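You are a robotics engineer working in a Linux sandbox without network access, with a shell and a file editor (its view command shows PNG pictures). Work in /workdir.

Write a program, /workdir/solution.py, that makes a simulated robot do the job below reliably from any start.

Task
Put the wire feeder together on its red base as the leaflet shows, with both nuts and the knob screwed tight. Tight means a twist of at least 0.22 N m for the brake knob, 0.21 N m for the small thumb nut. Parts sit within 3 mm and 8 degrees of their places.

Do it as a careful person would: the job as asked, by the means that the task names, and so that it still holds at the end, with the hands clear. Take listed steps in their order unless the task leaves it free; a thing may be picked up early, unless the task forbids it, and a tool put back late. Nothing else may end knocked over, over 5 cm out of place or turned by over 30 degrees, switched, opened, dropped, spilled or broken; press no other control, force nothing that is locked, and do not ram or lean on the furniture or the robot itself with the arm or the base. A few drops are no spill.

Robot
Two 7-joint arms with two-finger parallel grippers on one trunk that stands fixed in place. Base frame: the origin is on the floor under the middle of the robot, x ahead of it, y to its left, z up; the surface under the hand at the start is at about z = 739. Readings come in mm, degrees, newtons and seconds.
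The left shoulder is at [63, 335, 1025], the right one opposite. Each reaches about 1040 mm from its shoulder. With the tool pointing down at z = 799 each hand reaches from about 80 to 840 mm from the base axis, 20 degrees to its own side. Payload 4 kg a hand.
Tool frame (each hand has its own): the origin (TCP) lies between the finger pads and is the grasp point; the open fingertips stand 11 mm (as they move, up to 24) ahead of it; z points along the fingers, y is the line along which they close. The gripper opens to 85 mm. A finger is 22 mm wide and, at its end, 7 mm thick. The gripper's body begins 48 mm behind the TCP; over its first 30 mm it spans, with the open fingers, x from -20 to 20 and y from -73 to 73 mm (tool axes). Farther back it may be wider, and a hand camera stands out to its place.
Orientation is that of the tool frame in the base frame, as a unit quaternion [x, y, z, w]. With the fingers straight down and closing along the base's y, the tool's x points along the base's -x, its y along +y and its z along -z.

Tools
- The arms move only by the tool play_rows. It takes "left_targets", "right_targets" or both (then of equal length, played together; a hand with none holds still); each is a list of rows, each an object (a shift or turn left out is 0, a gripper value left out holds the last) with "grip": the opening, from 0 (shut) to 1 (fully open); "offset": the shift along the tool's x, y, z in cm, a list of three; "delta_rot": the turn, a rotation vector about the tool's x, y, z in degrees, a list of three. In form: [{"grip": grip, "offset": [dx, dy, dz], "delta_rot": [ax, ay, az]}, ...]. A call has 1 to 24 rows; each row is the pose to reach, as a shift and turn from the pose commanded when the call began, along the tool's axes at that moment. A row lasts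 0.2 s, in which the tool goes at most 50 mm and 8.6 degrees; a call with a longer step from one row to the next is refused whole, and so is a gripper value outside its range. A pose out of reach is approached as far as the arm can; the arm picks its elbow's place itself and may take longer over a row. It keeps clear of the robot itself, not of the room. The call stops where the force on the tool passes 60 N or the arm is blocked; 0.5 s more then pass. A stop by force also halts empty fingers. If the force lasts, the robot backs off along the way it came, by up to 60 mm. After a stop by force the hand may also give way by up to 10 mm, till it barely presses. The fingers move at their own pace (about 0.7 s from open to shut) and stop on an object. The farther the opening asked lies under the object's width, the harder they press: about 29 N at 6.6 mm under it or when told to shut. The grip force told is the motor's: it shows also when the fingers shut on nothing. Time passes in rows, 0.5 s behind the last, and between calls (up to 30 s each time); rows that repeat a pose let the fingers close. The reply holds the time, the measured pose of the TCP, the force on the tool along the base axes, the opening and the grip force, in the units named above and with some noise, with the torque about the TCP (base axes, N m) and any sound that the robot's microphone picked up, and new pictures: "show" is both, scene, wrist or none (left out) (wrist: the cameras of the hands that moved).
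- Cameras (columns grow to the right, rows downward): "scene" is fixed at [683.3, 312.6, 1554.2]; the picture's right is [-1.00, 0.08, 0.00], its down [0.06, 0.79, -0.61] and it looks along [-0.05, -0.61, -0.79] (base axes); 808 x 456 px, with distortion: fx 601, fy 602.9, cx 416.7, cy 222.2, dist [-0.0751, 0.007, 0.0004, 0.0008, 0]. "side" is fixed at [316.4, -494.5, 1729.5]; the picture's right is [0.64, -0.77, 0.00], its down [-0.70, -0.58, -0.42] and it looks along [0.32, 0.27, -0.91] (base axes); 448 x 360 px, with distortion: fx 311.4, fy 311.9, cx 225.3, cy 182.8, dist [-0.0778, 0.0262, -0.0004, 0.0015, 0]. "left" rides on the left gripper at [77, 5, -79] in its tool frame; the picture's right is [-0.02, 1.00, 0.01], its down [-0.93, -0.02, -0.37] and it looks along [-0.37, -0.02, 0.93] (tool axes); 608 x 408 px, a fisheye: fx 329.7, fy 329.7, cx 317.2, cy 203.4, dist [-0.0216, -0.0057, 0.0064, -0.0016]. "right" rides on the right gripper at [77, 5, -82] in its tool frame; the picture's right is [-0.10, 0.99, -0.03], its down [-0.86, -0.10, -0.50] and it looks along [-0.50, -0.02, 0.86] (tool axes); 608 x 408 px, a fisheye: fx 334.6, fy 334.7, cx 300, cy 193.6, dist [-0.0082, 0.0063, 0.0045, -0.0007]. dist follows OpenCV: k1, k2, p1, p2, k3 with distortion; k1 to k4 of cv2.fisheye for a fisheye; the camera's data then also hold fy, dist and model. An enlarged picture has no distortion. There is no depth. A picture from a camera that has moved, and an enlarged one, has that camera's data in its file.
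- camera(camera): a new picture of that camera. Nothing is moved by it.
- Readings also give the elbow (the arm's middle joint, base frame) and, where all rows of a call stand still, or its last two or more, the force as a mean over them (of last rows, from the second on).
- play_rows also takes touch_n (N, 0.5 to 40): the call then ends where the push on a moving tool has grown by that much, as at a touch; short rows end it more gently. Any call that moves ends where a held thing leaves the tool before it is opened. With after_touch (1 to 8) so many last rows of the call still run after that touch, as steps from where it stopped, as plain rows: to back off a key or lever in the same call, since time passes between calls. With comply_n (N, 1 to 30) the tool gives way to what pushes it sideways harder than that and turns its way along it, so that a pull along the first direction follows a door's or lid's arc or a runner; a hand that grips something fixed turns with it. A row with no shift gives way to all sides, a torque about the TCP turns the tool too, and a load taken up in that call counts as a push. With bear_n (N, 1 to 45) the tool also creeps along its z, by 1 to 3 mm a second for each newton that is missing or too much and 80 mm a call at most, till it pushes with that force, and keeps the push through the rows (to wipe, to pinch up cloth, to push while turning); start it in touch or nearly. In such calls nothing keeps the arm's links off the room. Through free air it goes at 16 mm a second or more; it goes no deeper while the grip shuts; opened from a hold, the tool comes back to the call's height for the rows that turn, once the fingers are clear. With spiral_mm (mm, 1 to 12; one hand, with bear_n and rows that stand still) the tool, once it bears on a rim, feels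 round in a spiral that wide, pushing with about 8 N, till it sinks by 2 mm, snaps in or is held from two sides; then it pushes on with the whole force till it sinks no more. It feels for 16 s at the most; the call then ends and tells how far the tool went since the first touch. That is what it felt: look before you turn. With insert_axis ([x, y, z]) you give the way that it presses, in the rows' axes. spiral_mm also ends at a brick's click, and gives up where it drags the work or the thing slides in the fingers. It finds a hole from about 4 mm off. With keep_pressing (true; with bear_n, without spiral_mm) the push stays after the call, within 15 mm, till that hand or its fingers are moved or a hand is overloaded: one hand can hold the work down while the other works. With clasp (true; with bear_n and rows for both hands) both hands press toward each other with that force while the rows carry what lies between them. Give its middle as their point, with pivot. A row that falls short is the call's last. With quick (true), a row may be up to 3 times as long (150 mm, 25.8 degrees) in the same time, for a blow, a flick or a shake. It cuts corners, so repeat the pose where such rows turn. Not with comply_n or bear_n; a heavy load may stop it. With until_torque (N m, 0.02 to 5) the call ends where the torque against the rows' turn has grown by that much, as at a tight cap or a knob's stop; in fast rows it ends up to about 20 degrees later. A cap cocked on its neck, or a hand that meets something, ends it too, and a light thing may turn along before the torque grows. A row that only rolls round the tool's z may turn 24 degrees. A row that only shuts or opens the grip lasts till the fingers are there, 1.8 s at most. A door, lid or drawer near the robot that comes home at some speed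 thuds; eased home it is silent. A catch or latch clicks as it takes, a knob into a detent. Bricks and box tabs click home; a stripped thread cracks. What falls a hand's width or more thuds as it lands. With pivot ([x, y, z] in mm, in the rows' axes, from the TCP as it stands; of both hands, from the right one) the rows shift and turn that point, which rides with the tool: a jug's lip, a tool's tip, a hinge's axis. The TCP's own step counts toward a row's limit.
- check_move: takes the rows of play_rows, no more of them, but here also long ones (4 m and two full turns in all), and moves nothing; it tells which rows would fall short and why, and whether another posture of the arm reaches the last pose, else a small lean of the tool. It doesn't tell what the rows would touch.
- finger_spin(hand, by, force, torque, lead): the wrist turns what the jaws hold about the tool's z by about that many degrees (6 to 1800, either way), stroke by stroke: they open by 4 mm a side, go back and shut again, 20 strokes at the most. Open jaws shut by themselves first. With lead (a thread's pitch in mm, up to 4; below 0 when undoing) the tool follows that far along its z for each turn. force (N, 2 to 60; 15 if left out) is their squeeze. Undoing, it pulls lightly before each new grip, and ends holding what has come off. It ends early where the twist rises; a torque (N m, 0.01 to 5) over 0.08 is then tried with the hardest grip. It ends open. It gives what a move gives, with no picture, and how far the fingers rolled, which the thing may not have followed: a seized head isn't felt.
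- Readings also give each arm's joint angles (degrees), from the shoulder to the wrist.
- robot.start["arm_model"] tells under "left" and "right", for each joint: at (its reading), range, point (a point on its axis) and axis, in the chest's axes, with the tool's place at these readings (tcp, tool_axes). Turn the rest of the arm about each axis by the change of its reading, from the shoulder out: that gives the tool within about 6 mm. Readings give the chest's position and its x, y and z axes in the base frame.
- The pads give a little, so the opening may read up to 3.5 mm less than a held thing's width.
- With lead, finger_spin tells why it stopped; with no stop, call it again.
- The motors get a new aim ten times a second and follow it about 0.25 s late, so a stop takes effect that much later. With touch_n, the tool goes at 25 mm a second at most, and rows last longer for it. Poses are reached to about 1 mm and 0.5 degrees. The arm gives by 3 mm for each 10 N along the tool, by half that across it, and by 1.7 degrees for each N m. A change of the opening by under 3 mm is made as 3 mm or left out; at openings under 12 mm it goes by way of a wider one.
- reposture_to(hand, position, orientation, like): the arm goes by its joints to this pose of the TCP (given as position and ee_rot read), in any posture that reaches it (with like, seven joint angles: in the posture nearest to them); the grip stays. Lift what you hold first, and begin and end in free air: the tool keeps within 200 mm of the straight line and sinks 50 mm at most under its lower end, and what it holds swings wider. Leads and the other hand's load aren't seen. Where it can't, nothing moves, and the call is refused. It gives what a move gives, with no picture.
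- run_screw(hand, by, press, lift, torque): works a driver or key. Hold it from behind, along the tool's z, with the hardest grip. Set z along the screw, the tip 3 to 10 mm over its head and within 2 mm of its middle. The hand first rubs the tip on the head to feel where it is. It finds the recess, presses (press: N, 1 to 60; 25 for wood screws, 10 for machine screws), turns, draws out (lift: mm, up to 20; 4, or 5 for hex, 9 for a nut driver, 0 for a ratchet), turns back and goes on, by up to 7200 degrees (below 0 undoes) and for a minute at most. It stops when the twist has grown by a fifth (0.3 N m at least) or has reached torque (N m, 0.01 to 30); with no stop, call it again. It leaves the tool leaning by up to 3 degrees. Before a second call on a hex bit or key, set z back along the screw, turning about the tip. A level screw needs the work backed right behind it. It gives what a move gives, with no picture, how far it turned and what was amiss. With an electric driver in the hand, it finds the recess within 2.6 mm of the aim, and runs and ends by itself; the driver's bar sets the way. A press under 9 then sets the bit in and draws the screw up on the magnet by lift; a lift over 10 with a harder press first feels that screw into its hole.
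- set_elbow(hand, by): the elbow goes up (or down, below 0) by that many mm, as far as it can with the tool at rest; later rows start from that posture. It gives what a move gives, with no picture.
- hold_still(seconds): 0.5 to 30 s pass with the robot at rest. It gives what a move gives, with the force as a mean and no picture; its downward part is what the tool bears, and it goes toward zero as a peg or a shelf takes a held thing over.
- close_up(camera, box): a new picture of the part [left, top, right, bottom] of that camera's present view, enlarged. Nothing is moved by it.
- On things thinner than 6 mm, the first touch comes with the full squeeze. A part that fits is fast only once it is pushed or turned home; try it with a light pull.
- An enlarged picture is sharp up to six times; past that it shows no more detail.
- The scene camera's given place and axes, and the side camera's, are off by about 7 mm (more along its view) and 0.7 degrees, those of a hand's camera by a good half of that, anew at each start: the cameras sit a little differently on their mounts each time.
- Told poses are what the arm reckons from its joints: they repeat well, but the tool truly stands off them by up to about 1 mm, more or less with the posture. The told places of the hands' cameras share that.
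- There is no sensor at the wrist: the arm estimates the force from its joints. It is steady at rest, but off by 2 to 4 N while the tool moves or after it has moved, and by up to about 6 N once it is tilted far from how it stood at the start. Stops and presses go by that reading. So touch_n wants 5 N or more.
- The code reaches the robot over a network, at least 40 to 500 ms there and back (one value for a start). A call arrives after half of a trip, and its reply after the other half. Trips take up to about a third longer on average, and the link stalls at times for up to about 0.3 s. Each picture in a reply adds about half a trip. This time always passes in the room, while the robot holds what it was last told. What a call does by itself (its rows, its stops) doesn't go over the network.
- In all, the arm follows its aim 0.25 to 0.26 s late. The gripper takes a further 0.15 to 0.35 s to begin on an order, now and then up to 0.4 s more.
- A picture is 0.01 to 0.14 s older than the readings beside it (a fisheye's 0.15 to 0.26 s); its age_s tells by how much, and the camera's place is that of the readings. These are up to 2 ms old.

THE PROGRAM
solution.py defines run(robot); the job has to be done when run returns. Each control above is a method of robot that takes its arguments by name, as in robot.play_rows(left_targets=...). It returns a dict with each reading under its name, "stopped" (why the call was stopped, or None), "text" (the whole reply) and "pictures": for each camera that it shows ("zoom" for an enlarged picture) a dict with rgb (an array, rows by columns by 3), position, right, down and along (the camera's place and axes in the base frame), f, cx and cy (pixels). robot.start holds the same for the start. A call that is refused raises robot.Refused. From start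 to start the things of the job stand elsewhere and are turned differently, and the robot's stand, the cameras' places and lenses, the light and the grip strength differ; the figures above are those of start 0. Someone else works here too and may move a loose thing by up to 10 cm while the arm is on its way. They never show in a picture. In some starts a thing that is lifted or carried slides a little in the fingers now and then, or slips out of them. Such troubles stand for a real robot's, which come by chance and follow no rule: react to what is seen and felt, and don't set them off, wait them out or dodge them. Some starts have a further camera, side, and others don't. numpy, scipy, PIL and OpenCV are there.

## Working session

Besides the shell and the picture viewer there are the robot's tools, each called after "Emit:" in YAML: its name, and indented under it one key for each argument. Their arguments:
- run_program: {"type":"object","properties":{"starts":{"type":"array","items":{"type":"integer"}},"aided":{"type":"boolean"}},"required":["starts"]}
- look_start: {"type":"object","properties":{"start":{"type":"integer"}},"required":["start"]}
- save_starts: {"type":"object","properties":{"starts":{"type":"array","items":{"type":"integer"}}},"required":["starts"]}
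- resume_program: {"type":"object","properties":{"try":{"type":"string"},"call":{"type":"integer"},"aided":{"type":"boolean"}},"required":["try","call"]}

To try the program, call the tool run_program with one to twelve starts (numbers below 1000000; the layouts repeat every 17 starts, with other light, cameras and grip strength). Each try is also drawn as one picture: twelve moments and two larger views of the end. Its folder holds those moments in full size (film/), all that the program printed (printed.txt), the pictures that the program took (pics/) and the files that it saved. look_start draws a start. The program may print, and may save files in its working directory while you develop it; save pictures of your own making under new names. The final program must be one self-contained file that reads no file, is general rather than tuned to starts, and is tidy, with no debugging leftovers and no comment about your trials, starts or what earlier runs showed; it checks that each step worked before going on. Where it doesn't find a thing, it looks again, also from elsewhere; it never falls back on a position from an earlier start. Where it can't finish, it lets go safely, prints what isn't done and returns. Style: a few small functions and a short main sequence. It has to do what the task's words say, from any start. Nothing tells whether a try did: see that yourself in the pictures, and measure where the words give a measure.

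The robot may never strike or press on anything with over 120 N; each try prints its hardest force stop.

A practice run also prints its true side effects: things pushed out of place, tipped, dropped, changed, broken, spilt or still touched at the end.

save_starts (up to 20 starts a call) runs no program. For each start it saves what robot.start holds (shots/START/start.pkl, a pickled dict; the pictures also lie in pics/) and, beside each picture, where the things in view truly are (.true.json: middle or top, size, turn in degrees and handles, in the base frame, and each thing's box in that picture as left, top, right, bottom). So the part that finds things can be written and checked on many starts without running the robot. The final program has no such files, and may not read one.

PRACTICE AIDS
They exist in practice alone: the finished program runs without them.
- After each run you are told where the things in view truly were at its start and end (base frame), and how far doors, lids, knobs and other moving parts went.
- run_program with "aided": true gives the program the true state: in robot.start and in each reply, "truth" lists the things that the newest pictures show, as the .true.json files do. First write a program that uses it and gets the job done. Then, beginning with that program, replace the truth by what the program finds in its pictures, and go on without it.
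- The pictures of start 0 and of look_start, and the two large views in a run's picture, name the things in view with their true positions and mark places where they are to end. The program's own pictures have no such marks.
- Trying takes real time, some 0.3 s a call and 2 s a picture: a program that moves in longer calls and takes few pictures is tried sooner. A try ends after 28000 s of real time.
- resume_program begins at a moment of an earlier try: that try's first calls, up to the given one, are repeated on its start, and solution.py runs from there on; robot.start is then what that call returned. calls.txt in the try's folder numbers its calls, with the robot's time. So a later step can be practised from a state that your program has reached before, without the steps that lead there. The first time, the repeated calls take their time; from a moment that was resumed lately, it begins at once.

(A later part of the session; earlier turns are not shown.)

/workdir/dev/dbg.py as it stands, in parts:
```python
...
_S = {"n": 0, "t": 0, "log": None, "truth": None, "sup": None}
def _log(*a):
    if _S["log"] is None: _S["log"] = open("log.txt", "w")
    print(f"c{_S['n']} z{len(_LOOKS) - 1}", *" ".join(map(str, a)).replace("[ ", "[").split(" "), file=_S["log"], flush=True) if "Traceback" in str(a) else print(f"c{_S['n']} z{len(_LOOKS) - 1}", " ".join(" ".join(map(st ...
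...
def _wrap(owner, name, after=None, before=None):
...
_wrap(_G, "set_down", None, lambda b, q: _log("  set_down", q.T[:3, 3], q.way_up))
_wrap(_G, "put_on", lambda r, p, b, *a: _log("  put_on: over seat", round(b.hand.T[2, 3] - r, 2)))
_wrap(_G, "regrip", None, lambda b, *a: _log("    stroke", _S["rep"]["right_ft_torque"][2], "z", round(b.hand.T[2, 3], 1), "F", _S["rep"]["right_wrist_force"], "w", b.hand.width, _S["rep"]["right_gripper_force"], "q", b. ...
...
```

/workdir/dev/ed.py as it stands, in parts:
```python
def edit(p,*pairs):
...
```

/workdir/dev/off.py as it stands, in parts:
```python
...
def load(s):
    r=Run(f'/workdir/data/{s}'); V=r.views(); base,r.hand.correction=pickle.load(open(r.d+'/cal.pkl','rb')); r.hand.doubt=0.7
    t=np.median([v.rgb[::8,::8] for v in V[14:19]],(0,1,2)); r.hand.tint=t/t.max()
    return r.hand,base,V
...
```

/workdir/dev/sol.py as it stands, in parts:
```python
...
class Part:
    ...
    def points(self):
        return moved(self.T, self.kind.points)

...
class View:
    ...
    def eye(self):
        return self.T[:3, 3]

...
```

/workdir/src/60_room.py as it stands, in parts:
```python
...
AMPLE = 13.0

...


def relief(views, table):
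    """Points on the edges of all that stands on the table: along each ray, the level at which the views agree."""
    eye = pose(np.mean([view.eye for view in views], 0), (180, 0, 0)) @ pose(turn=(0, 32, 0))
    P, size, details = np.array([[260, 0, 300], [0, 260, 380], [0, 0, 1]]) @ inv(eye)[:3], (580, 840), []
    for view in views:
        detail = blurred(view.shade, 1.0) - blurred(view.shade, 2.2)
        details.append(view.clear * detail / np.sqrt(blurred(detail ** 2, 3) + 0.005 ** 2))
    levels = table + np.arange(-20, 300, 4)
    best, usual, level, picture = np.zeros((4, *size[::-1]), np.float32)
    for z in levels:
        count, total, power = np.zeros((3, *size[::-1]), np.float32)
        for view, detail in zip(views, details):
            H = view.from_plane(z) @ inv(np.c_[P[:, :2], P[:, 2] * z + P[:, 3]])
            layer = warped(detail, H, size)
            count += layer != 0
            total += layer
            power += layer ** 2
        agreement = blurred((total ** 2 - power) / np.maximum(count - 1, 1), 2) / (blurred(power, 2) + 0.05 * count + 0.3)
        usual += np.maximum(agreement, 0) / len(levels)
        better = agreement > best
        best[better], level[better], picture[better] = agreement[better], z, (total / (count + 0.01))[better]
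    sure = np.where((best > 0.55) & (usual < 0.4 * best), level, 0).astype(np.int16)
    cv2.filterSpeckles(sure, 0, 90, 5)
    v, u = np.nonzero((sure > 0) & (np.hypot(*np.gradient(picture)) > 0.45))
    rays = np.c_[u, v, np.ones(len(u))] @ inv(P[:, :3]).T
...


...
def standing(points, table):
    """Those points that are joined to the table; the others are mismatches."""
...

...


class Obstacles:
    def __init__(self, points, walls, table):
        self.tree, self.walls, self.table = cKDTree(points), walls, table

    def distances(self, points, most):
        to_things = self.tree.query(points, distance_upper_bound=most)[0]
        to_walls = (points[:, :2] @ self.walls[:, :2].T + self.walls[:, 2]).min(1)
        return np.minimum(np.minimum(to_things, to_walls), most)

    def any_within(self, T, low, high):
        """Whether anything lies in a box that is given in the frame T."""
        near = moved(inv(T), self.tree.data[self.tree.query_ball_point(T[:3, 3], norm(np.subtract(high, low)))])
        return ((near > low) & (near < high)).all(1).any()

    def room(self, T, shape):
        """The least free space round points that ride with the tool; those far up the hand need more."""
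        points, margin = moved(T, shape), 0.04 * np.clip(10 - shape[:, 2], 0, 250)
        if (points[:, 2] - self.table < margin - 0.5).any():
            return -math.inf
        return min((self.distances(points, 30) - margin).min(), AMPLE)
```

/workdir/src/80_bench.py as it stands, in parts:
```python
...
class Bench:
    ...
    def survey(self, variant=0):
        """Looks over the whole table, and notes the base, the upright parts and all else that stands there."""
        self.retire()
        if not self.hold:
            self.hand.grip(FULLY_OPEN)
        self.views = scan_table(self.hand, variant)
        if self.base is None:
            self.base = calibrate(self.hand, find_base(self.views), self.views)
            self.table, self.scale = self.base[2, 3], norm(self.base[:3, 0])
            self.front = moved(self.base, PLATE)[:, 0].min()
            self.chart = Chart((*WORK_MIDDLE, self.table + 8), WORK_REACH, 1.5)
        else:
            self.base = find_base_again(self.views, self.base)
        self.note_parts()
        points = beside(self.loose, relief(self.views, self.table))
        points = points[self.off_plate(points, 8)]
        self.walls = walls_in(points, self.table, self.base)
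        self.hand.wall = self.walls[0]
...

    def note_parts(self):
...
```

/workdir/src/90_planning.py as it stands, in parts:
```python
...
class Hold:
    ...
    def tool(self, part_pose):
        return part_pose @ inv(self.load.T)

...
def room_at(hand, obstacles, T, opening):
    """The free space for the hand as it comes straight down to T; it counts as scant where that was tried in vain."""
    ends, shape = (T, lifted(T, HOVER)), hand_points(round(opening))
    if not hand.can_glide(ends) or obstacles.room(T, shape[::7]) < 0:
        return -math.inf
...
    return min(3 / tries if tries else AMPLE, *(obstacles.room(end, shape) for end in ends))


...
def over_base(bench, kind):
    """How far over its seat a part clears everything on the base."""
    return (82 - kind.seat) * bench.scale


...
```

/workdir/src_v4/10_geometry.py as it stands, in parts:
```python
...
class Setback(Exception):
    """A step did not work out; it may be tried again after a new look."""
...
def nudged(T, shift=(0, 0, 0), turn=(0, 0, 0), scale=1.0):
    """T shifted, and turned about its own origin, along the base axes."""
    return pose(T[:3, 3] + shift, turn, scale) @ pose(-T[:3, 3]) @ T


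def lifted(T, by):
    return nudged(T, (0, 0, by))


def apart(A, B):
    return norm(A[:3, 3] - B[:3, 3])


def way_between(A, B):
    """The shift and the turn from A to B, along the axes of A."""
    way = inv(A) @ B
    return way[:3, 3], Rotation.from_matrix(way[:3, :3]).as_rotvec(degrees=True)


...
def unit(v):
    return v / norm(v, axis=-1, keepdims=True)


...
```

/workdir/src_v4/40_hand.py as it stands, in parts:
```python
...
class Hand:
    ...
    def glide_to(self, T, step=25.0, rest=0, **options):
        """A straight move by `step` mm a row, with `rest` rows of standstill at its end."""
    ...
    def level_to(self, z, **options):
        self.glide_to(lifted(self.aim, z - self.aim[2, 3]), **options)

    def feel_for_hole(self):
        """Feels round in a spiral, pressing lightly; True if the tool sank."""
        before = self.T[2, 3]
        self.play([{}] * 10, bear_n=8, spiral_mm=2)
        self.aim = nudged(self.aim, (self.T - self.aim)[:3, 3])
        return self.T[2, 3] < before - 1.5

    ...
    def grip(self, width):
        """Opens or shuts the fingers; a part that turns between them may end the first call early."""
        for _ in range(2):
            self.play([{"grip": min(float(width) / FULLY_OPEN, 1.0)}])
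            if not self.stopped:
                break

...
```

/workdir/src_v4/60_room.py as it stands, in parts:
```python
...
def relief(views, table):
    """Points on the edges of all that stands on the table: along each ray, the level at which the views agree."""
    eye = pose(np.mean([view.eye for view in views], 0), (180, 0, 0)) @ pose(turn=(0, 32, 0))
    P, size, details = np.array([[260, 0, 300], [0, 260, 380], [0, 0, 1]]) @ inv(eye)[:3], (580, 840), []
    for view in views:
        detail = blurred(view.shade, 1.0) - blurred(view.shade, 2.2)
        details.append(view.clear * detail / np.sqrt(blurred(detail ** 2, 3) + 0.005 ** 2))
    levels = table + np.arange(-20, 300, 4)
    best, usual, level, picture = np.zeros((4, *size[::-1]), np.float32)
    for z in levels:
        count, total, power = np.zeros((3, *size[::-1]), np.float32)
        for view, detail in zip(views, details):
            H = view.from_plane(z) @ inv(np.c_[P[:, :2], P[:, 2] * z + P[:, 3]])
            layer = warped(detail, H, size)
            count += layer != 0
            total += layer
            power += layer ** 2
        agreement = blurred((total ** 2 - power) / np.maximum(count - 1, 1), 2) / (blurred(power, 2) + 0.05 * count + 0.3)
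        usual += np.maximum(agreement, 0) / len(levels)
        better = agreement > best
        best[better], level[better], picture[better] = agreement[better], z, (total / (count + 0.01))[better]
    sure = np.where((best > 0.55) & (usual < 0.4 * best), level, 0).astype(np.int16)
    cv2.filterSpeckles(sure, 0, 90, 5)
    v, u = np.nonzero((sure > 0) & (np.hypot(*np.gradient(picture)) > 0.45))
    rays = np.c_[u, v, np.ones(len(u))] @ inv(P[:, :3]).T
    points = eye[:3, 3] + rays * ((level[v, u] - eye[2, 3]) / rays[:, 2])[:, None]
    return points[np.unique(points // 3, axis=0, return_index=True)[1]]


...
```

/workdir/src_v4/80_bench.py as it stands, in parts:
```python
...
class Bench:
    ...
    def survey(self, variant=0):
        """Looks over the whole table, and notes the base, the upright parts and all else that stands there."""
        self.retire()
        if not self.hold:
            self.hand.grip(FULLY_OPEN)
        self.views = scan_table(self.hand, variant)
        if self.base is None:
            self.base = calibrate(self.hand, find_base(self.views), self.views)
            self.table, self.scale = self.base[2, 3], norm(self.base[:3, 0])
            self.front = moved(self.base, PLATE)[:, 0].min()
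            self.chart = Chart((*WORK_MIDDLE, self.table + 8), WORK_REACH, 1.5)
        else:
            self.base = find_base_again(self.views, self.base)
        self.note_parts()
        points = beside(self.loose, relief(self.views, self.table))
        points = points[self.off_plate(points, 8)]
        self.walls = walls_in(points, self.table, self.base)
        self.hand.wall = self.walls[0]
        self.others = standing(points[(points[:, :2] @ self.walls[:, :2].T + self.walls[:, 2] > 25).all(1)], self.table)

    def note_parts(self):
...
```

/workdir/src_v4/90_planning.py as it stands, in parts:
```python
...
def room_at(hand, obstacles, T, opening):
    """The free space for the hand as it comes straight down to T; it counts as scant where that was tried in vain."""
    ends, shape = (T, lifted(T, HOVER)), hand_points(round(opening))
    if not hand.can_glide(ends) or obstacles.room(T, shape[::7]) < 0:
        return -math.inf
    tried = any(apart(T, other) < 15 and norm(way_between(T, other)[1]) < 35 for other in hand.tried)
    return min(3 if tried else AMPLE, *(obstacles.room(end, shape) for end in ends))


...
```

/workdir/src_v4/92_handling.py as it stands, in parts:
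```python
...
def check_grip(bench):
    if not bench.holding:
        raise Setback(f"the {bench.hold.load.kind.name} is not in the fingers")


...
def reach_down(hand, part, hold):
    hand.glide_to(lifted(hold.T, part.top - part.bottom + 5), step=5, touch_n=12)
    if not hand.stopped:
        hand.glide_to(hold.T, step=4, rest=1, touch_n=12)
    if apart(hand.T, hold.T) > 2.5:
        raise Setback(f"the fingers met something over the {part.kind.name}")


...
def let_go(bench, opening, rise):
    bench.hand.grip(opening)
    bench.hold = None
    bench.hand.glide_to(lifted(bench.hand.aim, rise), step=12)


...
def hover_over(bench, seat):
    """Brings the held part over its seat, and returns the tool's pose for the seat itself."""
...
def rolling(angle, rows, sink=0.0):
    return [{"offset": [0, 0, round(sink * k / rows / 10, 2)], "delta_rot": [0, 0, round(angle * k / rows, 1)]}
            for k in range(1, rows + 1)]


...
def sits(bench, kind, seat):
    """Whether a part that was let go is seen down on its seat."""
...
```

```bash
cd /workdir && cp -r src src_v4 && cat src/10_geometry.py | sed -n 1,101p && python3 - <<'E'
import sys; sys.path.insert(0,'dev')
from ed import edit
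edit('src/60_room.py',
('''    points = eye[:3, 3] + rays * ((level[v, u] - eye[2, 3]) / rays[:, 2])[:, None]
    return points[np.unique(points // 3, axis=0, return_index=True)[1]]
''','''    return thinned(eye[:3, 3] + rays * ((level[v, u] - eye[2, 3]) / rays[:, 2])[:, None], 3)
'''),
('''def relief(views, table):''','''def thinned(points, cell):
    return points[np.unique(points // cell, axis=0, return_index=True)[1]]


def relief(views, table):'''),
('''class Obstacles:''','''def spanned(points):
    """These points, and more across the blank patches of steep faces such as a leaflet's."""
    few = thinned(points, 12)
    ends = few[cKDTree(few).query_pairs(90, output_type="ndarray").T]
    ends = ends[:, abs(unit(ends[0] - ends[1])[:, 2]) > 0.75]
    spans = thinned(np.linspace(*ends, 10).reshape(-1, 3), 4)
    return np.r_[points, spans[cKDTree(points).query(spans)[0] > 6]]


class Obstacles:'''))
edit('src/80_bench.py',
('''        self.others = standing(points[(points[:, :2] @ self.walls[:, :2].T + self.walls[:, 2] > 25).all(1)], self.table)
''','''        indoors = (points[:, :2] @ self.walls[:, :2].T + self.walls[:, 2] > 25).all(1)
        self.others = spanned(standing(points[indoors], self.table))
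'''))
edit('src/90_planning.py',
('''    tried = any(apart(T, other) < 15 and norm(way_between(T, other)[1]) < 35 for other in hand.tried)
    return min(3 if tried else AMPLE,''','''    tries = sum(apart(T, other) < 15 and norm(way_between(T, other)[1]) < 35 for other in hand.tried)
    return min(3 / tries if tries else AMPLE,'''))
E
cat dev/build.sh; cat dev/sol.py
```

```text
"""Assembles the wire feeder on its red base, in the order of the leaflet.

Lengths are in mm and angles in degrees; a pose is a 4 x 4 matrix in the robot's base frame.
The kit is described at its nominal size; the pose of a thing also holds the kit's measured scale.
"""
import contextlib
import functools
import itertools
import math
from dataclasses import dataclass

import cv2
import numpy as np
from numpy.linalg import inv, norm
from scipy import ndimage
from scipy.optimize import least_squares
from scipy.spatial import cKDTree
from scipy.spatial.transform import Rotation


class Setback(Exception):
    """A step did not work out; it may be tried again after a new look."""


def best_first(scored):
    return sorted(scored, key=lambda item: -item[0])


# ---------------------------------------------------------------- geometry

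def pose(shift=(0, 0, 0), turn=(0, 0, 0), scale=1.0):
    T = np.eye(4)
    T[:3, :3] = scale * cv2.Rodrigues(np.radians(np.array(turn, float)))[0]
    T[:3, 3] = shift
    return T


def moved(T, points):
    return np.asarray(points, float) @ T[:3, :3].T + T[:3, 3]


def nudged(T, shift=(0, 0, 0), turn=(0, 0, 0), scale=1.0):
    """T shifted, and turned about its own origin, along the base axes."""
    return pose(T[:3, 3] + shift, turn, scale) @ pose(-T[:3, 3]) @ T


def lifted(T, by):
    return nudged(T, (0, 0, by))


def apart(A, B):
    return norm(A[:3, 3] - B[:3, 3])


def way_between(A, B):
    """The shift and the turn from A to B, along the axes of A."""
    way = inv(A) @ B
    return way[:3, 3], Rotation.from_matrix(way[:3, :3]).as_rotvec(degrees=True)


def bearing(v):
    return math.degrees(math.atan2(v[1], v[0]))


def wrapped(angle):
    return (angle + 180) % 360 - 180


def unit(v):
    return v / norm(v, axis=-1, keepdims=True)


def roll_bend_roll(T):
    """The turns about z, y and z that make up the turn of T; the first is under a right angle."""
    roll = (bearing(T[:, 2]) + 90) % 180 - 90
    T = pose(turn=(0, 0, -roll)) @ T
    return roll, bearing((T[2, 2], T[0, 2])), bearing((T[1, 1], T[1, 0]))


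def tool_pose(position, heading, tilt=0.0):
    """Fingers down, the camera on the side of `heading`, the fingers then swung that way by `tilt`."""
    return pose(position, (0, 0, heading)) @ pose(turn=(180, 0, 0)) @ pose(turn=(0, tilt, 0))


def lathe(*rings, at=(0, 0)):
    """Points of upright circles, each given as (radius, height)."""
    a = np.linspace(0, 2 * np.pi, 48, endpoint=False)
    return np.concatenate([np.c_[at[0] + r * np.cos(a), at[1] + r * np.sin(a), 0 * a + z] for r, z in rings])


def block(x, y, z):
    return np.array(list(itertools.product(x, y, z)), float)


def filled(corners, step):
    """Points all over the faces of a block, which may taper."""
    grid = block(*(np.linspace(0, 1, math.ceil(side / step) + 1) for side in np.ptp(corners, axis=0)))
    grid = grid[(grid % 1 == 0).any(1)]
    return (1 - abs(grid[:, None] - block((0, 1), (0, 1), (0, 1)))).prod(2) @ corners


#!/bin/sh
# usage: build.sh [extra files appended after src]
cd /workdir; cat src/*.py > dev/sol.py; cat src/*.py "$@" > solution.py
"""Assembles the wire feeder on its red base, in the order of the leaflet.

Lengths are in mm and angles in degrees; a pose is a 4 x 4 matrix in the robot's base frame.
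The kit is described at its nominal size; the pose of a thing also holds the kit's measured scale.
"""
import contextlib
import functools
import itertools
import math
from dataclasses import dataclass

import cv2
import numpy as np
from numpy.linalg import inv, norm
from scipy import ndimage
from scipy.optimize import least_squares
from scipy.spatial import cKDTree
from scipy.spatial.transform import Rotation


class Setback(Exception):
    """A step did not work out; it may be tried again after a new look."""


def best_first(scored):
    return sorted(scored, key=lambda item: -item[0])


# ---------------------------------------------------------------- geometry

def pose(shift=(0, 0, 0), turn=(0, 0, 0), scale=1.0):
    T = np.eye(4)
    T[:3, :3] = scale * cv2.Rodrigues(np.radians(np.array(turn, float)))[0]
    T[:3, 3] = shift
    return T


def moved(T, points):
    return np.asarray(points, float) @ T[:3, :3].T + T[:3, 3]


def nudged(T, shift=(0, 0, 0), turn=(0, 0, 0), scale=1.0):
    """T shifted, and turned about its own origin, along the base axes."""
    return pose(T[:3, 3] + shift, turn, scale) @ pose(-T[:3, 3]) @ T


def lifted(T, by):
    return nudged(T, (0, 0, by))


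def apart(A, B):
    return norm(A[:3, 3] - B[:3, 3])


def way_between(A, B):
    """The shift and the turn from A to B, along the axes of A."""
    way = inv(A) @ B
    return way[:3, 3], Rotation.from_matrix(way[:3, :3]).as_rotvec(degrees=True)


def bearing(v):
    return math.degrees(math.atan2(v[1], v[0]))


def wrapped(angle):
    return (angle + 180) % 360 - 180


def unit(v):
    return v / norm(v, axis=-1, keepdims=True)


def roll_bend_roll(T):
    """The turns about z, y and z that make up the turn of T; the first is under a right angle."""
    roll = (bearing(T[:, 2]) + 90) % 180 - 90
    T = pose(turn=(0, 0, -roll)) @ T
    return roll, bearing((T[2, 2], T[0, 2])), bearing((T[1, 1], T[1, 0]))


def tool_pose(position, heading, tilt=0.0):
    """Fingers down, the camera on the side of `heading`, the fingers then swung that way by `tilt`."""
    return pose(position, (0, 0, heading)) @ pose(turn=(180, 0, 0)) @ pose(turn=(0, tilt, 0))


def lathe(*rings, at=(0, 0)):
    """Points of upright circles, each given as (radius, height)."""
    a = np.linspace(0, 2 * np.pi, 48, endpoint=False)
    return np.concatenate([np.c_[at[0] + r * np.cos(a), at[1] + r * np.sin(a), 0 * a + z] for r, z in rings])


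def block(x, y, z):
    return np.array(list(itertools.product(x, y, z)), float)


def filled(corners, step):
    """Points all over the faces of a block, which may taper."""
    grid = block(*(np.linspace(0, 1, math.ceil(side / step) + 1) for side in np.ptp(corners, axis=0)))
    grid = grid[(grid % 1 == 0).any(1)]
    return (1 - abs(grid[:, None] - block((0, 1), (0, 1), (0, 1)))).prod(2) @ corners


# ---------------------------------------------------------------- the kit

TABLE_GUESS = 739.0
PLATE_TOP = 10.0
GREEN_BAND = 12.0
PLATE = block((-137.2, 137.2), (-44.65, 44.65), (2.8, 9.8))
PINS = [(-2.7 + 20 * i, -11.5 if i % 2 else 11.5) for i in range(5)]
POSTS = [(-14.7, -22.0), (89.3, -22.0)]
SOCKETS = [(-46.7, 0.0), (121.3, 0.0)]
SPINDLE = [(-94.65, 0.0)]
SOCKET_WALLS = [block((x - 9.3, x + 9.3), (-12.3, 12.3), (9.8, 19.8)) for x, _ in SOCKETS]
TIPS = [lathe((radius, z), at=at) for places, radius, z in
        ((POSTS, 6.05, 33.35), (PINS, 2.1, 32.35), (POSTS, 2, 53.4), (SPINDLE, 3, 72.6)) for at in places]
BASE_OUTLINES = [(PLATE, 1)] + [(solid, -1) for solid in SOCKET_WALLS] + [(solid, 0) for solid in TIPS]
BASE_POINTS = np.concatenate(
    [filled(solid, 4) for solid in [PLATE] + SOCKET_WALLS]
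    + [lathe(*((radius, z) for z in range(top, 10, -3)), at=at)[::6]
       for places, radius, top in ((PINS, 3, 32), (POSTS, 6, 33), (POSTS, 3, 53), (SPINDLE, 5, 72)) for at in places])


@dataclass(eq=False)
class Kind:
    """One step of the leaflet. A part's frame lies at its middle, with z up as it is to sit."""
    name: str
    size: tuple
    bevel: float
    bore: float          # the radius of its holes
    colour: tuple        # warmth, greenness and brightness against the table
    places: list         # where it goes on the base
    seat: float          # the height of its underside there
    mouth: float         # the height at which its pin or socket begins
    toe: float           # how far over its underside the fingertips take it
    holes: tuple = ((0, 0),)
    collar: float = 0.0  # the height of a narrow collar under it
    ride: float = 2.5    # how far over its seat it may stop when lowered
    turns: int = 0       # how often it is then turned round
    pitch: float = 0.0
    twist: float = 0.0   # what makes it tight, in N m

    def __post_init__(self):
        self.half = x, y, z = np.array(self.size) / 2
        self.round = x == y
        under = self.collar - z
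        collar = [lathe((1.68 * self.bore, 0.2 - z)), lathe((x - self.bevel, under))] if self.collar else []
        if self.round:
            body = [lathe((x - self.bevel, under), (x, under + self.bevel), (x, z - self.bevel), (x - self.bevel, z))]
            self.points = lathe(*((x, level) for level in np.linspace(-z, z, 6)), (0.6 * x, z))
            self.normals = np.r_[lathe((1, 0)), [(0, 0, 1), (0, 0, -1)]]
        else:
            corners = block((-x, x), (-y, y), (-z, z))
            body = [corners - self.bevel * np.sign(corners) * cut for cut in 1 - np.eye(3)]
            self.points, self.normals = filled(corners, 3), np.r_[np.eye(3), -np.eye(3)]
        rims = [lathe((self.bore, level), at=at) for at in self.holes for level in (z - 0.9, 0.9 - z)]
        self.outlines = [(solid, 0) for solid in [np.concatenate(body)] + rims + collar]
        sides = [] if x > 3 * z else [(0, 90, 0)] if self.round else [(0, 90, 0), (90, 0, 0)]
        self.faces = [pose(turn=turn) for turn in [(0, 0, 0)] + sides + [(180, 0, 0)] * bool(collar)]


@dataclass(eq=False)
class Part:
    kind: Kind
    T: np.ndarray

    @property
    def way_up(self):
        """1 when upright, 0 on its side, -1 upside down."""
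        return round(self.T[2, 2])

    @property
    def upright(self):
        return unit(self.T[:3, 2])[2] > 0.9999

    @property
    def points(self):
        return moved(self.T, self.kind.points)

    @property
    def normals(self):
        return unit(self.kind.normals @ self.T[:3, :3].T)

    @property
    def bottom(self):
        return self.points[:, 2].min()

    @property
    def top(self):
        return self.points[:, 2].max()

    @property
    def period(self):
        """The turn about the upright after which it looks the same; 0 if it does so after any."""
        if self.way_up:
            return 0 if self.kind.round else 360 if self.kind.holes else 180
        return 360 if self.kind.collar else 180

    def encloses(self, points, margin):
        return (abs(moved(inv(self.T), points)) < self.kind.half + margin).all(-1)


LEAFLET = [
    Kind("brass bush", (14, 14, 10), 0.35, 3.4, (0.8, 0.2, -0.15), PINS, seat=10, mouth=32.4, toe=2),
    Kind("roller", (22, 22, 12), 0.8, 3.4, (-1.0, 0, 0.15), PINS, seat=20, mouth=32.4, toe=4.5),
    Kind("wire guide", (12, 18, 34), 0.6, 0, (0, 0, 0.4), SOCKETS, seat=10, mouth=20, toe=17, holes=()),
    Kind("cover", (131, 55, 8), 0, 3.7, (0.9, 0.12, -0.1), [(37.3, -4)], seat=33, mouth=53.4, toe=0.5, holes=((-52, -18), (52, -18))),
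    Kind("thumb nut", (26, 26, 14), 1.0, 3.35, (0, 0, 0), POSTS, seat=41, mouth=53.4, toe=5, collar=4, ride=8.7, turns=8, pitch=1.0, twist=0.21),
    Kind("cork ring", (44, 44, 9), 0.7, 5.5, (0.7, 0.12, 0.05), SPINDLE, seat=10, mouth=72.6, toe=2),
    Kind("spool", (52, 52, 30), 0, 5.5, (0, 0, 0.4), SPINDLE, seat=19, mouth=72.6, toe=2),
    Kind("pressure ring", (36, 36, 9), 0.7, 5.5, (0, 0, 0.1), SPINDLE, seat=49, mouth=72.6, toe=2, ride=6, turns=1),
    Kind("brake knob", (34, 34, 14), 1.0, 4.35, (0, 0, -0.85), SPINDLE, seat=58, mouth=72.6, toe=5, collar=4, ride=11, turns=9, pitch=1.25, twist=0.22),
]


# ---------------------------------------------------------------- pictures

def camera_pose(picture):
    T = pose(picture["position"])
    T[:3, :3] = Rotation.from_matrix(np.c_[picture["right"], picture["down"], picture["along"]]).as_matrix()
    return T


def warped(image, H, size):
    return cv2.warpPerspective(image, H, size, flags=cv2.WARP_INVERSE_MAP | cv2.INTER_LINEAR, borderMode=cv2.BORDER_REPLICATE)


def blurred(image, sigma):
    return cv2.GaussianBlur(image, (0, 0), sigma)


def edge_directions(shade):
    """The doubled direction of the edges as a vector, of length near 1 on the crest of a clear edge."""
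    gx, gy = (cv2.Sobel(shade, cv2.CV_32F, *order, scale=1 / 8) for order in ((1, 0), (0, 1)))
    power = gx * gx + gy * gy
    return np.array([gx * gx - gy * gy, 2 * gx * gy]) / (cv2.dilate(power, np.ones((5, 5))) + 0.022 ** 2)


def turned_away(T, solid, eye):
    """Whether the solid is a mere rim, on a face that the eye doesn't see."""
    return np.ptp(solid[:, 2]) == 0 and unit(moved(inv(T), eye) - solid[0])[2] * np.sign(solid[0, 2]) < 0.3


def redness(rgb):
    return (rgb[..., 0] - rgb[..., 1]) / (rgb[..., 0] + rgb[..., 1] + 20)


class View:
    """An enlarged picture of a hand's camera."""

    def __init__(self, hand, picture):
        self.hand, self.told = hand, camera_pose(picture)
        self.rgb = blurred(picture["rgb"].astype(np.float32), 0.7)
        self.shade = np.log(self.rgb.min(2) + 25)
        self.brightness = np.median(self.rgb[::8, ::8].max(2))
        self.K = np.array([[picture["f"], 0, picture["cx"]], [0, picture["f"], picture["cy"]], [0, 0, 1]])
        self.tool = self.told @ inv(hand.mount)
        self.clear = np.zeros(self.rgb.shape[:2], np.uint8)
        self.clear[4:-4, 4:-4] = 1
        for solid in finger_blocks(hand.width):
            self.hide(self.tool, solid, hand.doubt)

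    @property
    def T(self):
        return self.told @ self.hand.correction

    @property
    def eye(self):
        return self.T[:3, 3]

    def pixels(self, points):
        p = moved(inv(self.T), points) @ self.K.T
        return p[..., :2] / np.maximum(p[..., 2:], 1)

    def from_plane(self, z):
        """The homography from (x, y) at height z to pixels."""
        P = self.K @ inv(self.T)[:3]
        return np.c_[P[:, :2], P[:, 2] * z + P[:, 3]]

    def colours(self, uv):
        return cv2.remap(self.rgb, uv.astype(np.float32), None, cv2.INTER_LINEAR, borderMode=cv2.BORDER_REPLICATE)

    def tones(self, points):
        """The colours at these points, as shares of the table's."""
        return (np.minimum(self.colours(self.pixels(points)[None])[0] / self.hand.tint, 255) + 10) / (self.brightness + 10)

    def hide(self, T, solid, margin):
        corners = self.pixels(moved(T, solid + margin * np.sign(solid - solid.mean(0))))
        cv2.fillConvexPoly(self.clear, cv2.convexHull(corners.clip(-3e4, 3e4).astype(np.int32)), 0)

    def shows(self, uv):
        u, v = uv.clip(0, np.array(self.clear.shape[::-1]) - 1).astype(int).T
        return self.clear[v, u] > 0

    def outline(self, T, solid):
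        """Points of a convex solid along its outline, with the outline's outward normals in the picture."""
        uv = self.pixels(moved(T, solid))
        i = cv2.convexHull(uv.astype(np.float32), returnPoints=False)[:, 0]
        j = np.roll(i, -1)
        side = uv[j] - uv[i]
        length = norm(side, axis=1) + 1e-9
        ends = np.cumsum(length)
        way = np.linspace(0, ends[-1], int(np.clip(ends[-1] / 5, 24, 240)), endpoint=False)
        k = np.searchsorted(ends, way, side="right")
        rest = ((ends[k] - way) / length[k])[:, None]
        points = solid[i[k]] * rest + solid[j[k]] * (1 - rest)
< truncated lines 409-1246 >
...er_blocks(hold.width)[0] + (0, 0, 1)])
    for turn, spot in itertools.product((0, -20, 20, -45, 45, -80, 80, -120, 120), free_spots(bench, obstacles, hold)):
        T = tool_pose((0, 0, 0), bench.hand.outward(spot) + turn, hold.landing_tilt)
        T = nudged(T, (*(spot - (T @ hold.load.T)[:2, 3]), bench.table + 0.3 - moved(T, shape)[:, 2].min()))
        placed = Part(hold.load.kind, T @ hold.load.T)
        if room_at(bench.hand, obstacles, T, hold.opening) > 8 and obstacles.distances(placed.points, 30).min() > 20:
            yield placed


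def turn_over(bench, obstacles, part):
    """A hold, and a pose to set the part down in, that turn it a quarter toward upright; None if there are none."""
    for hold in itertools.islice(holds(bench.hand, obstacles, part, TILTED, righting=1), 6 * (part.way_up < 1)):
        for placed in set_downs(bench, obstacles, hold):
            return hold, placed
    return None


def presses(hand, obstacles, part):
    """Tool poses with the shut fingertips on top of a part, the best first."""
    crown, found = part.points[part.points[:, 2] > part.top - 1], []
    middle = crown.mean(0)
    for turn, tilt, side in itertools.product(range(-150, 151, 15), (0, 15, 28, 42), block((0, -1, 1), (0, -1, 1), [0])):
        square = tool_pose(middle, hand.outward(middle) + turn)
        aim = moved(square, 20 * side)
        aside = (0.55 if tilt else 0.85) * (crown[norm(crown - aim, axis=1).argmin()] - middle) * side.any()
        T = nudged(square, aside) @ pose(turn=(0, tilt, 0)) @ pose((11 * np.sign(tilt), 0, -fingertip(0)))
        if (room := room_at(hand, obstacles, T, 0)) > 0:
            found.append((room - tilt / 15 - abs(turn) / 60 - norm(side), T))
    return [T for _, T in best_first(found)]


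def slide_ways(bench, obstacles, part):
    """Straight shifts along which a part touches nothing, first those that end in the open and within reach."""
    things, points, found = obstacles.tree.data, part.points[::3] * (1, 1, 0), []
    level = Obstacles(things[(things[:, 2] > part.T[2, 3] - 2) & (things[:, 2] < part.top + 20)] * (1, 1, 0), obstacles.walls, 0)
    least = level.distances(points, 4).min() - 1
    for way in lathe((1, 0)):
        for length in range(3, 183, 3):
            place, gap = part.T[:3, 3] + length * way, level.distances(points + length * way, 45).min()
            if gap < max(least, 0.3) or bench.off_plate(place) != bench.off_plate(part.T[:3, 3]) or place[0] < bench.front:
                break
            if length % 12 == 0:
                found.append((gap - 0.2 * length - 0.7 * max(0, norm((place - bench.hand.shoulder)[:2]) - 690), length * way))
    return [shift for _, shift in best_first(found)]


def slides(bench, obstacles, part, room):
    """Ways to draw a part along by its top, each with the pose in which it ends."""
    hand, starts, tried = bench.hand, presses(bench.hand, obstacles, part)[:20], []
    for shift in slide_ways(bench, obstacles, part) if starts else ():
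        if all(norm(shift - other) > 0.3 * norm(shift) for other in tried):
            tried.append(shift)
            for T in starts:
                way = [nudged(T, share * shift) for share in np.linspace(1, 0, 16)]
                if hand.can_glide(way) and all(room_at(hand, obstacles, at, 0) > room for at in way):
                    yield Hold(T, 30, 0, Part(part.kind, inv(T) @ part.T)), Part(part.kind, nudged(part.T, shift))
                    break


def slide_out(bench, obstacles, part, leeway, legs=2):
    """The first of at most so many slides after which a part can be gripped; None if there is none."""
    moves = list(slides(bench, obstacles, part, leeway.room))
    longest = sorted(moves, key=lambda move: -apart(move[1].T, part.T))[:8 * (legs > 1)]
    enough = (move for move in moves[:12] if next(holds(bench.hand, obstacles, move[1], TILTED), None))
    leading_on = (move for move in longest if slide_out(bench, obstacles, move[1], leeway, legs - 1))
    return next(itertools.chain(enough, leading_on), None)


def relay(bench, obstacles, part, seat, leeway):
    """A hold, and a pose to set the part down in for a better one; None if there are none."""
    for hold in itertools.islice(holds(bench.hand, obstacles, part, leeway), 6):
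        for placed in set_downs(bench, obstacles, hold):
            if direct_hold(bench, obstacles, placed, seat) or turn_over(bench, obstacles, placed):
                return hold, placed
    return None


def next_move(bench, part, seat):
    """How to take the part, and where to set it down for a better grip (None if it can go straight to its seat)."""
    obstacles = bench.obstacles(without=part)
    if hold := direct_hold(bench, obstacles, part, seat):
        return hold, None
    broad = part.upright and part.kind.half[0] > 17
    move = (turn_over(bench, obstacles, part) or relay(bench, obstacles, part, seat, TILTED)
            or broad and slide_out(bench, obstacles, part, TILTED) or relay(bench, obstacles, part, seat, MAKESHIFT)
            or relay(bench, obstacles, part, seat, CRAMPED) or slide_out(bench, obstacles, part, CRAMPED))
    if move is None:
        bench.false_leads.append(part.T)
        raise Setback(f"the hand cannot get at the {part.kind.name}")
    return move


# ---------------------------------------------------------------- handling the parts

STROKE = 120


def check_grip(bench):
    if not bench.holding:
        raise Setback(f"the {bench.hold.load.kind.name} is not in the fingers")


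def check_load(bench):
    """Sees how far the part has slid in the fingers, and that it is still held straight."""
    hand, load = bench.hand, bench.hold.load
    view = hand.look(moved(hand.aim, load.points), 14)
    check_grip(bench)
    T, support = fit_outlines([view], load.kind.outlines, lambda x: view.tool @ nudged(load.T, (0, *x)), (0.3, 3), (32, 16, 8, 5))
    if support.mean() > 0.48:
        load.T = inv(view.tool) @ T
    if support.mean() <= 0.48 or abs(hand.width - bench.hold.width) > 4 or load.top < fingertip(hand.width) - 1.5:
        raise Setback(f"the {load.kind.name} lies badly in the fingers")


def reach_down(hand, part, hold):
    hand.glide_to(lifted(hold.T, part.top - part.bottom + 5), step=5, touch_n=12)
    if not hand.stopped:
        hand.glide_to(hold.T, step=4, rest=1, touch_n=12)
    if apart(hand.T, hold.T) > 2.5:
        raise Setback(f"the fingers met something over the {part.kind.name}")


def slide(hand, part, hold, goal):
    hand.grip(0)
    reach_down(hand, part, hold)
    hand.glide_to(lifted(hold.T, -2), step=1, rest=2)
    hand.glide_to(lifted(hold.tool(goal.T), -2), step=3, rest=1, touch_n=12)
    part.T = nudged(part.T, (*(hand.aim - hold.T)[:2, 3], 0))
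    hand.glide_to(lifted(hand.aim, HOVER), step=8)
    hand.tried.append(hold.T)


def take(bench, part, hold):
    hand = bench.hand
    reach_down(hand, part, hold)
    hand.grip(0)
    bench.loose.remove(part)
    bench.hold = hold
    if not bench.holding:
        let_go(bench, hold.opening, HOVER)
        raise Setback(f"the fingers did not get hold of the {part.kind.name}")
    hand.glide_to(lifted(hold.T, HOVER if part.bottom < bench.table + 2 else 1.5 * HOVER), step=5, touch_n=12)
    if hand.stopped:
        hand.grip(0)
        check_grip(bench)
        hand.glide_to(hold.T, step=4, touch_n=12)
        let_go(bench, hold.opening, HOVER)
        raise Setback(f"the {part.kind.name} is caught on something")
    check_grip(bench)


def let_go(bench, opening, rise):
    bench.hand.grip(opening)
    bench.hold = None
    bench.hand.glide_to(lifted(bench.hand.aim, rise), step=12)


def set_down(bench, placed):
    T = bench.hold.tool(placed.T)
    bench.travel(lifted(T, HOVER))
    check_grip(bench)
    bench.hand.glide_to(lifted(T, 8), step=5, touch_n=12)
    bench.hand.glide_to(T, step=2, rest=1, touch_n=8)
    let_go(bench, bench.hand.width + 10, HOVER)
    placed.T = lifted(placed.T, bench.table - placed.bottom)
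    bench.loose.append(placed)
    return placed


def fetch(bench, part, seat):
    """Gets the part into the hand so that it can go on its seat, by way of the table if need be."""
    settled = False
    for _ in range(14):
        hold, stopover = next_move(bench, part, seat)
        try:
            bench.travel(lifted(hold.T, HOVER), hold.opening)
            if not settled:
                settled = bench.inspect(part)
                continue
            if hold.width:
                take(bench, part, hold)
            else:
                slide(bench.hand, part, hold, stopover)
        except Setback:
            bench.hand.tried.append(hold.T)
            raise
        if stopover is None:
            return
        if bench.hold:
            part = set_down(bench, stopover)
        settled = False
    raise Setback(f"no good grip on the {part.kind.name}")


def hover_over(bench, seat):
    """Brings the held part over its seat, and returns the tool's pose for the seat itself."""
    for _ in range(2):
        place = seating(bench, bench.hold, seat)
        if place is None:
            raise Setback("the seat is out of reach")
        bench.travel(lifted(bench.hold.tool(bench.base @ place), over_base(bench, bench.hold.load.kind)))
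        check_grip(bench)
        if bench.check_base(seat):
            check_load(bench)
            return bench.hold.tool(bench.base @ place)
        bench.survey()
    raise Setback("the base is not where it was seen")


def put_on(bench, seat):
    """Lowers the held part to its seat, or to the start of its thread; returns the tool's height for the seat."""
    hand, kind = bench.hand, bench.hold.load.kind
    for _ in range(2):
        T = hover_over(bench, seat)
        home = T[2, 3]
        hand.glide_to(lifted(T, (kind.mouth - kind.seat) * bench.scale + 4), step=8, rest=4)
        for _ in range(8):
            before = hand.T[2, 3]
            hand.level_to(home - 1.2, step=1.2, rest=2, touch_n=7)
            check_grip(bench)
            if hand.T[2, 3] < home + kind.ride * bench.scale:
                return home
            if hand.T[2, 3] > before - 1 and not hand.feel_for_hole():
                break
        hand.level_to(home + over_base(bench, kind), step=5)
    raise Setback(f"the {kind.name} does not go on")


def rolling(angle, rows, sink=0.0):
    return [{"offset": [0, 0, round(sink * k / rows / 10, 2)], "delta_rot": [0, 0, round(angle * k / rows, 1)]}
            for k in range(1, rows + 1)]


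def regrip(bench, heading, z):
    """Opens the fingers, rolls back to the heading at height z, and shuts them with the hardest grip."""
    hand = bench.hand
    back = rolling(wrapped(bearing(hand.aim[:, 0]) - heading), 7, hand.aim[2, 3] - z)
    hand.play([{"grip": (bench.hold.width + 8) / FULLY_OPEN}] + back + [{**back[-1], "grip": 0}])
    hand.keep_elbow_in()
    check_grip(bench)


def run_down(bench, home):
    """Turns the held part stroke by stroke, and follows it down its thread."""
    hand, kind = bench.hand, bench.hold.load.kind
    heading, z = bearing(hand.aim[:, 0]), hand.T[2, 3] if kind.pitch else home
    for _ in range(kind.turns * 360 // STROKE):
        z = max(z - kind.pitch * STROKE / 360, home)
        hand.play(rolling(STROKE, 6, hand.aim[2, 3] - z))
        regrip(bench, heading, z)


def tighten(bench, home):
    """True once the nut or knob has stood the asked twist again and again."""
    hand, heading, firm = bench.hand, bearing(bench.hand.aim[:, 0]), 0
    for _ in range(24):
        hand.play(rolling(STROKE, 20), until_torque=bench.hold.load.kind.twist)
        firm += hand.stopped is not None
        if firm == 5:
            return True
        regrip(bench, heading, home)
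    return False


def sits(bench, kind, seat):
    """Whether a part that was let go is seen down on its seat."""
    bench.check_base(seat)
    part = Part(kind, bench.base @ seat)
    view = bench.hand.look(part.points, 18)
    T, support = fit_outlines([view], kind.outlines, lambda x: lifted(part.T, x[0]), (3,), (24, 12, 6))
    return support.max() + colour_likeness([view], part) > 0.8 and apart(T, part.T) < 3


def fit_part(bench, kind, place):
    """Puts one part on the base; False if it was screwed on but can't be shown to be home and tight."""
    parts = [part for part in bench.loose if part.kind is kind]
    if not parts:
        raise Setback(f"no {kind.name} is in sight")
    seat = pose((*place, kind.seat + kind.half[2]))
    fetch(bench, min(parts, key=lambda part: (bench.off_plate(part.points).all(), norm(part.T[:3, 3] - bench.hand.shoulder))), seat)
    home = put_on(bench, seat)
    if kind.turns:
        run_down(bench, home)
    tight = not kind.twist or tighten(bench, home)
    let_go(bench, bench.hand.width + 7, over_base(bench, kind))
    seated = sits(bench, kind, seat)
    if not seated and not kind.pitch:
        raise Setback(f"the {kind.name} is not seen on its seat")
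    bench.fitted.append(Part(kind, seat))
    return tight and seated


# ---------------------------------------------------------------- the job

ATTEMPTS = 10


def free_hand(bench):
    """Draws the hand up after a setback; what it still holds is set down on the table."""
    hand = bench.hand
    hand.level_to(max(hand.aim[2, 3], TABLE_GUESS + 120), step=5, rest=2, touch_n=15)
    if not bench.holding:
        bench.hold = None
    elif placed := next(set_downs(bench, bench.obstacles(), bench.hold), None):
        set_down(bench, placed)
    else:
        raise Setback("there is no room to set it down")


def persist(bench, kind, place):
    """One step of the leaflet, begun anew with a fresh look after each setback."""
    for attempt in range(ATTEMPTS):
        try:
            if attempt or bench.base is None:
                mishap = bench.hand.T[:3, 3]
                free_hand(bench)
                bench.survey(variant=attempt // 2)
                if lacks(bench.loose + bench.fitted, kind):
                    bench.hunt(kind, mishap)
            return fit_part(bench, kind, place)
        except Setback as setback:
            print(f"Setback: {setback}.")
    raise Setback(f"the {kind.name} could not be fitted")


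def withdraw(bench):
    hand = bench.hand
    with contextlib.suppress(Setback):
        free_hand(bench)
    if bench.holding:
        hand.level_to(TABLE_GUESS, step=5, touch_n=8)
        let_go(bench, hand.width + 10, 2 * HOVER)
    with contextlib.suppress(Setback):
        bench.retire()


def run(robot):
    bench = Bench(Hand(robot, "right"))
    not_done = [(kind, place) for kind in LEAFLET for place in kind.places]
    try:
        Hand(robot, "left").park()
        for step in list(not_done):
            if persist(bench, *step):
                not_done.remove(step)
    except Setback as setback:
        print(f"Giving up: {setback}.")
    withdraw(bench)
    print("Not done: " + ", ".join(kind.name for kind, _ in not_done) if not_done else "The feeder is put together and tight.")
```

```bash
cd /workdir && grep -c "def spanned" src/60_room.py && grep -c "3 / tries" src/90_planning.py && python3 - <<'E'
import sys; sys.path.insert(0,'dev')
from ed import edit
edit('src/92_handling.py',
('''def check_load(bench):''','''def check_width(bench):
    """Over a pin, fingers that have lost their part must not stay shut on the pin."""
    hold = bench.hold
    if abs(bench.hand.width - hold.width) > 4:
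        let_go(bench, hold.width + 7, over_base(bench, hold.load.kind))
        raise Setback(f"the {hold.load.kind.name} has slipped out of the fingers")


def check_load(bench):'''),
(('''def put_on(bench, seat):''','''def rolling('''),
'''def put_on(bench, seat):
    """Lowers the held part to its seat, or to the start of its thread."""
    hand, kind = bench.hand, bench.hold.load.kind
    for _ in range(2):
        T = hover_over(bench, seat)
        hand.glide_to(lifted(T, (kind.mouth - kind.seat) * bench.scale + 4), step=8, rest=4)
        check_grip(bench)
        for _ in range(8):
            before = hand.T[2, 3]
            hand.level_to(T[2, 3] - 1.2, step=1.2, rest=2, touch_n=7)
            check_width(bench)
            if hand.T[2, 3] < T[2, 3] + kind.ride * bench.scale:
                return
            if hand.T[2, 3] > before - 1 and not hand.feel_for_hole():
                break
        check_width(bench)
        hand.level_to(T[2, 3] + over_base(bench, kind), step=5)
    raise Setback(f"the {kind.name} does not go on")


def take_again(bench, hold, seat):
    """Grips a part anew that has slipped out and fallen straight onto its own pin; False if that is not so."""
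    hand, kind = bench.hand, hold.load.kind
    landing = lifted(seat, 0.8 * kind.ride if kind.pitch else 0)
    fall = (bench.base @ landing - hand.aim @ hold.load.T)[:3, 3]
    if bench.holding or norm(fall[:2]) > 5:
        return False
    hold.T = nudged(hand.aim, fall)
    let_go(bench, hold.width + 7, over_base(bench, kind) + fall[2])
    if not sits(bench, kind, landing):
        return False
    reach_down(hand, hold.load, hold)
    hand.grip(0)
    bench.hold = hold
    check_width(bench)
    return True


'''),
('''    home = put_on(bench, seat)
    if kind.turns:''','''    hold = bench.hold
    try:
        put_on(bench, seat)
    except Setback:
        if not take_again(bench, hold, seat):
            raise
    home = hold.tool(bench.base @ seat)[2, 3]
    if kind.turns:'''))
E
cat > dev/slip.py <<'E'


# ---- development only: lets parts go over their pins, to practise take_again
_lv = Hand.level_to; _slipped = set()
def _level_to(h, z, **k):
    b = _S["bench"]; n = len(b.fitted)
    if k.get("step") == 1.2 and n not in _slipped and n not in (3, 4, 8, 9):
        _slipped.add(n); kind = b.hold.load.kind; mode = (n + int(b.base[0, 3] / 7)) % 3
        by = (0, -min(12, h.aim[2, 3] - z - 14) * (not kind.pitch), 12)[mode]
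        _log("SLIP", kind.name, round(by))
        _lv(h, h.aim[2, 3] + by, step=1.21, rest=2, touch_n=7)
        h.grip(h.width + 8); h.grip(0)
        if abs(h.width - b.hold.width) < 4:
            h.grip(h.width + 8); _lv(h, h.aim[2, 3] + 22, step=5); h.grip(0)
        return
    return _lv(h, z, **k)
Hand.level_to = _level_to
E
cat >> dev/dbg.py <<'E'
_wrap(_G, "take_again", lambda r, p, *a: _log("  TAKE AGAIN", r))
E
python3 - <<'E'
s=open('/workdir/dev/dbg.py').read()
s=s.replace('lambda r, p, b, *a: _log("  put_on: over seat", round(b.hand.T[2, 3] - r, 2))','lambda r, p, b, seat: _log("  put_on: over seat", round(b.hand.T[2, 3] - b.hold.tool(b.base @ seat)[2, 3], 2))')
open('/workdir/dev/dbg.py','w').write(s)
E
dev/build.sh dev/dbg.py dev/slip.py && dev/both.sh dev/t_plan.py f | cut -c1-330
```

```text
1
1
0 67 11s 17s
1 67 17s 17s | guide(982,-29)t55 l0 r7 p17
2 65 15s 17s | cover(825,-192)t20 l0 r13 p14
3 71 33s 16s | cover(782,-44)t15 l0 r13 DRAG168 | cover(717,112)t15 l0 r13 DRAG156 | spool(741,314)t42 l0 r13 p14 |  knob(804,331)t60 l0 r13 p14
4 68 17s 16s
5 71 16s 18s | spool(885,81)t55 l0 r13 p14
6 69 14s 18s |  bush(758,273)t42 l0 r13 p14 | cover(727,-44)t10 l0 r13 p14
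7 73 16s 16s | cover(753,-362)t48 l0 r11 p8
8 56 12s 17s |  bush(736,-104)t0 l0 r6 p14
9 73 14s 17s
10 67 18s 18s | cover(775,-408)t0 l0 r13 DRAG36 | cover(742,-394)t42 l0 r13 p14
11 78 16s 17s
12 69 13s 16s | oller(670,-661)t0 l0 r3 p14 | cover(544,-214)t0 l0 r12 p8 | b nut(722,-204)t0 l0 r7 p14
13 67 21s 17s | spool(961,-98)t42 l0 r5 DRAG180
14 73 18s 18s | oller(881,-476)t42 l0 r5 p8
15 61 15s 17s |  bush(772,-394)t0 l0 r5 p14 | cover(729,-282)t0 l0 r12 p8 |  ring(869,69)t42 l0 r3 p14
16 64 20s 16s | cover(413,-347)t-10 l0 r13 p14
```

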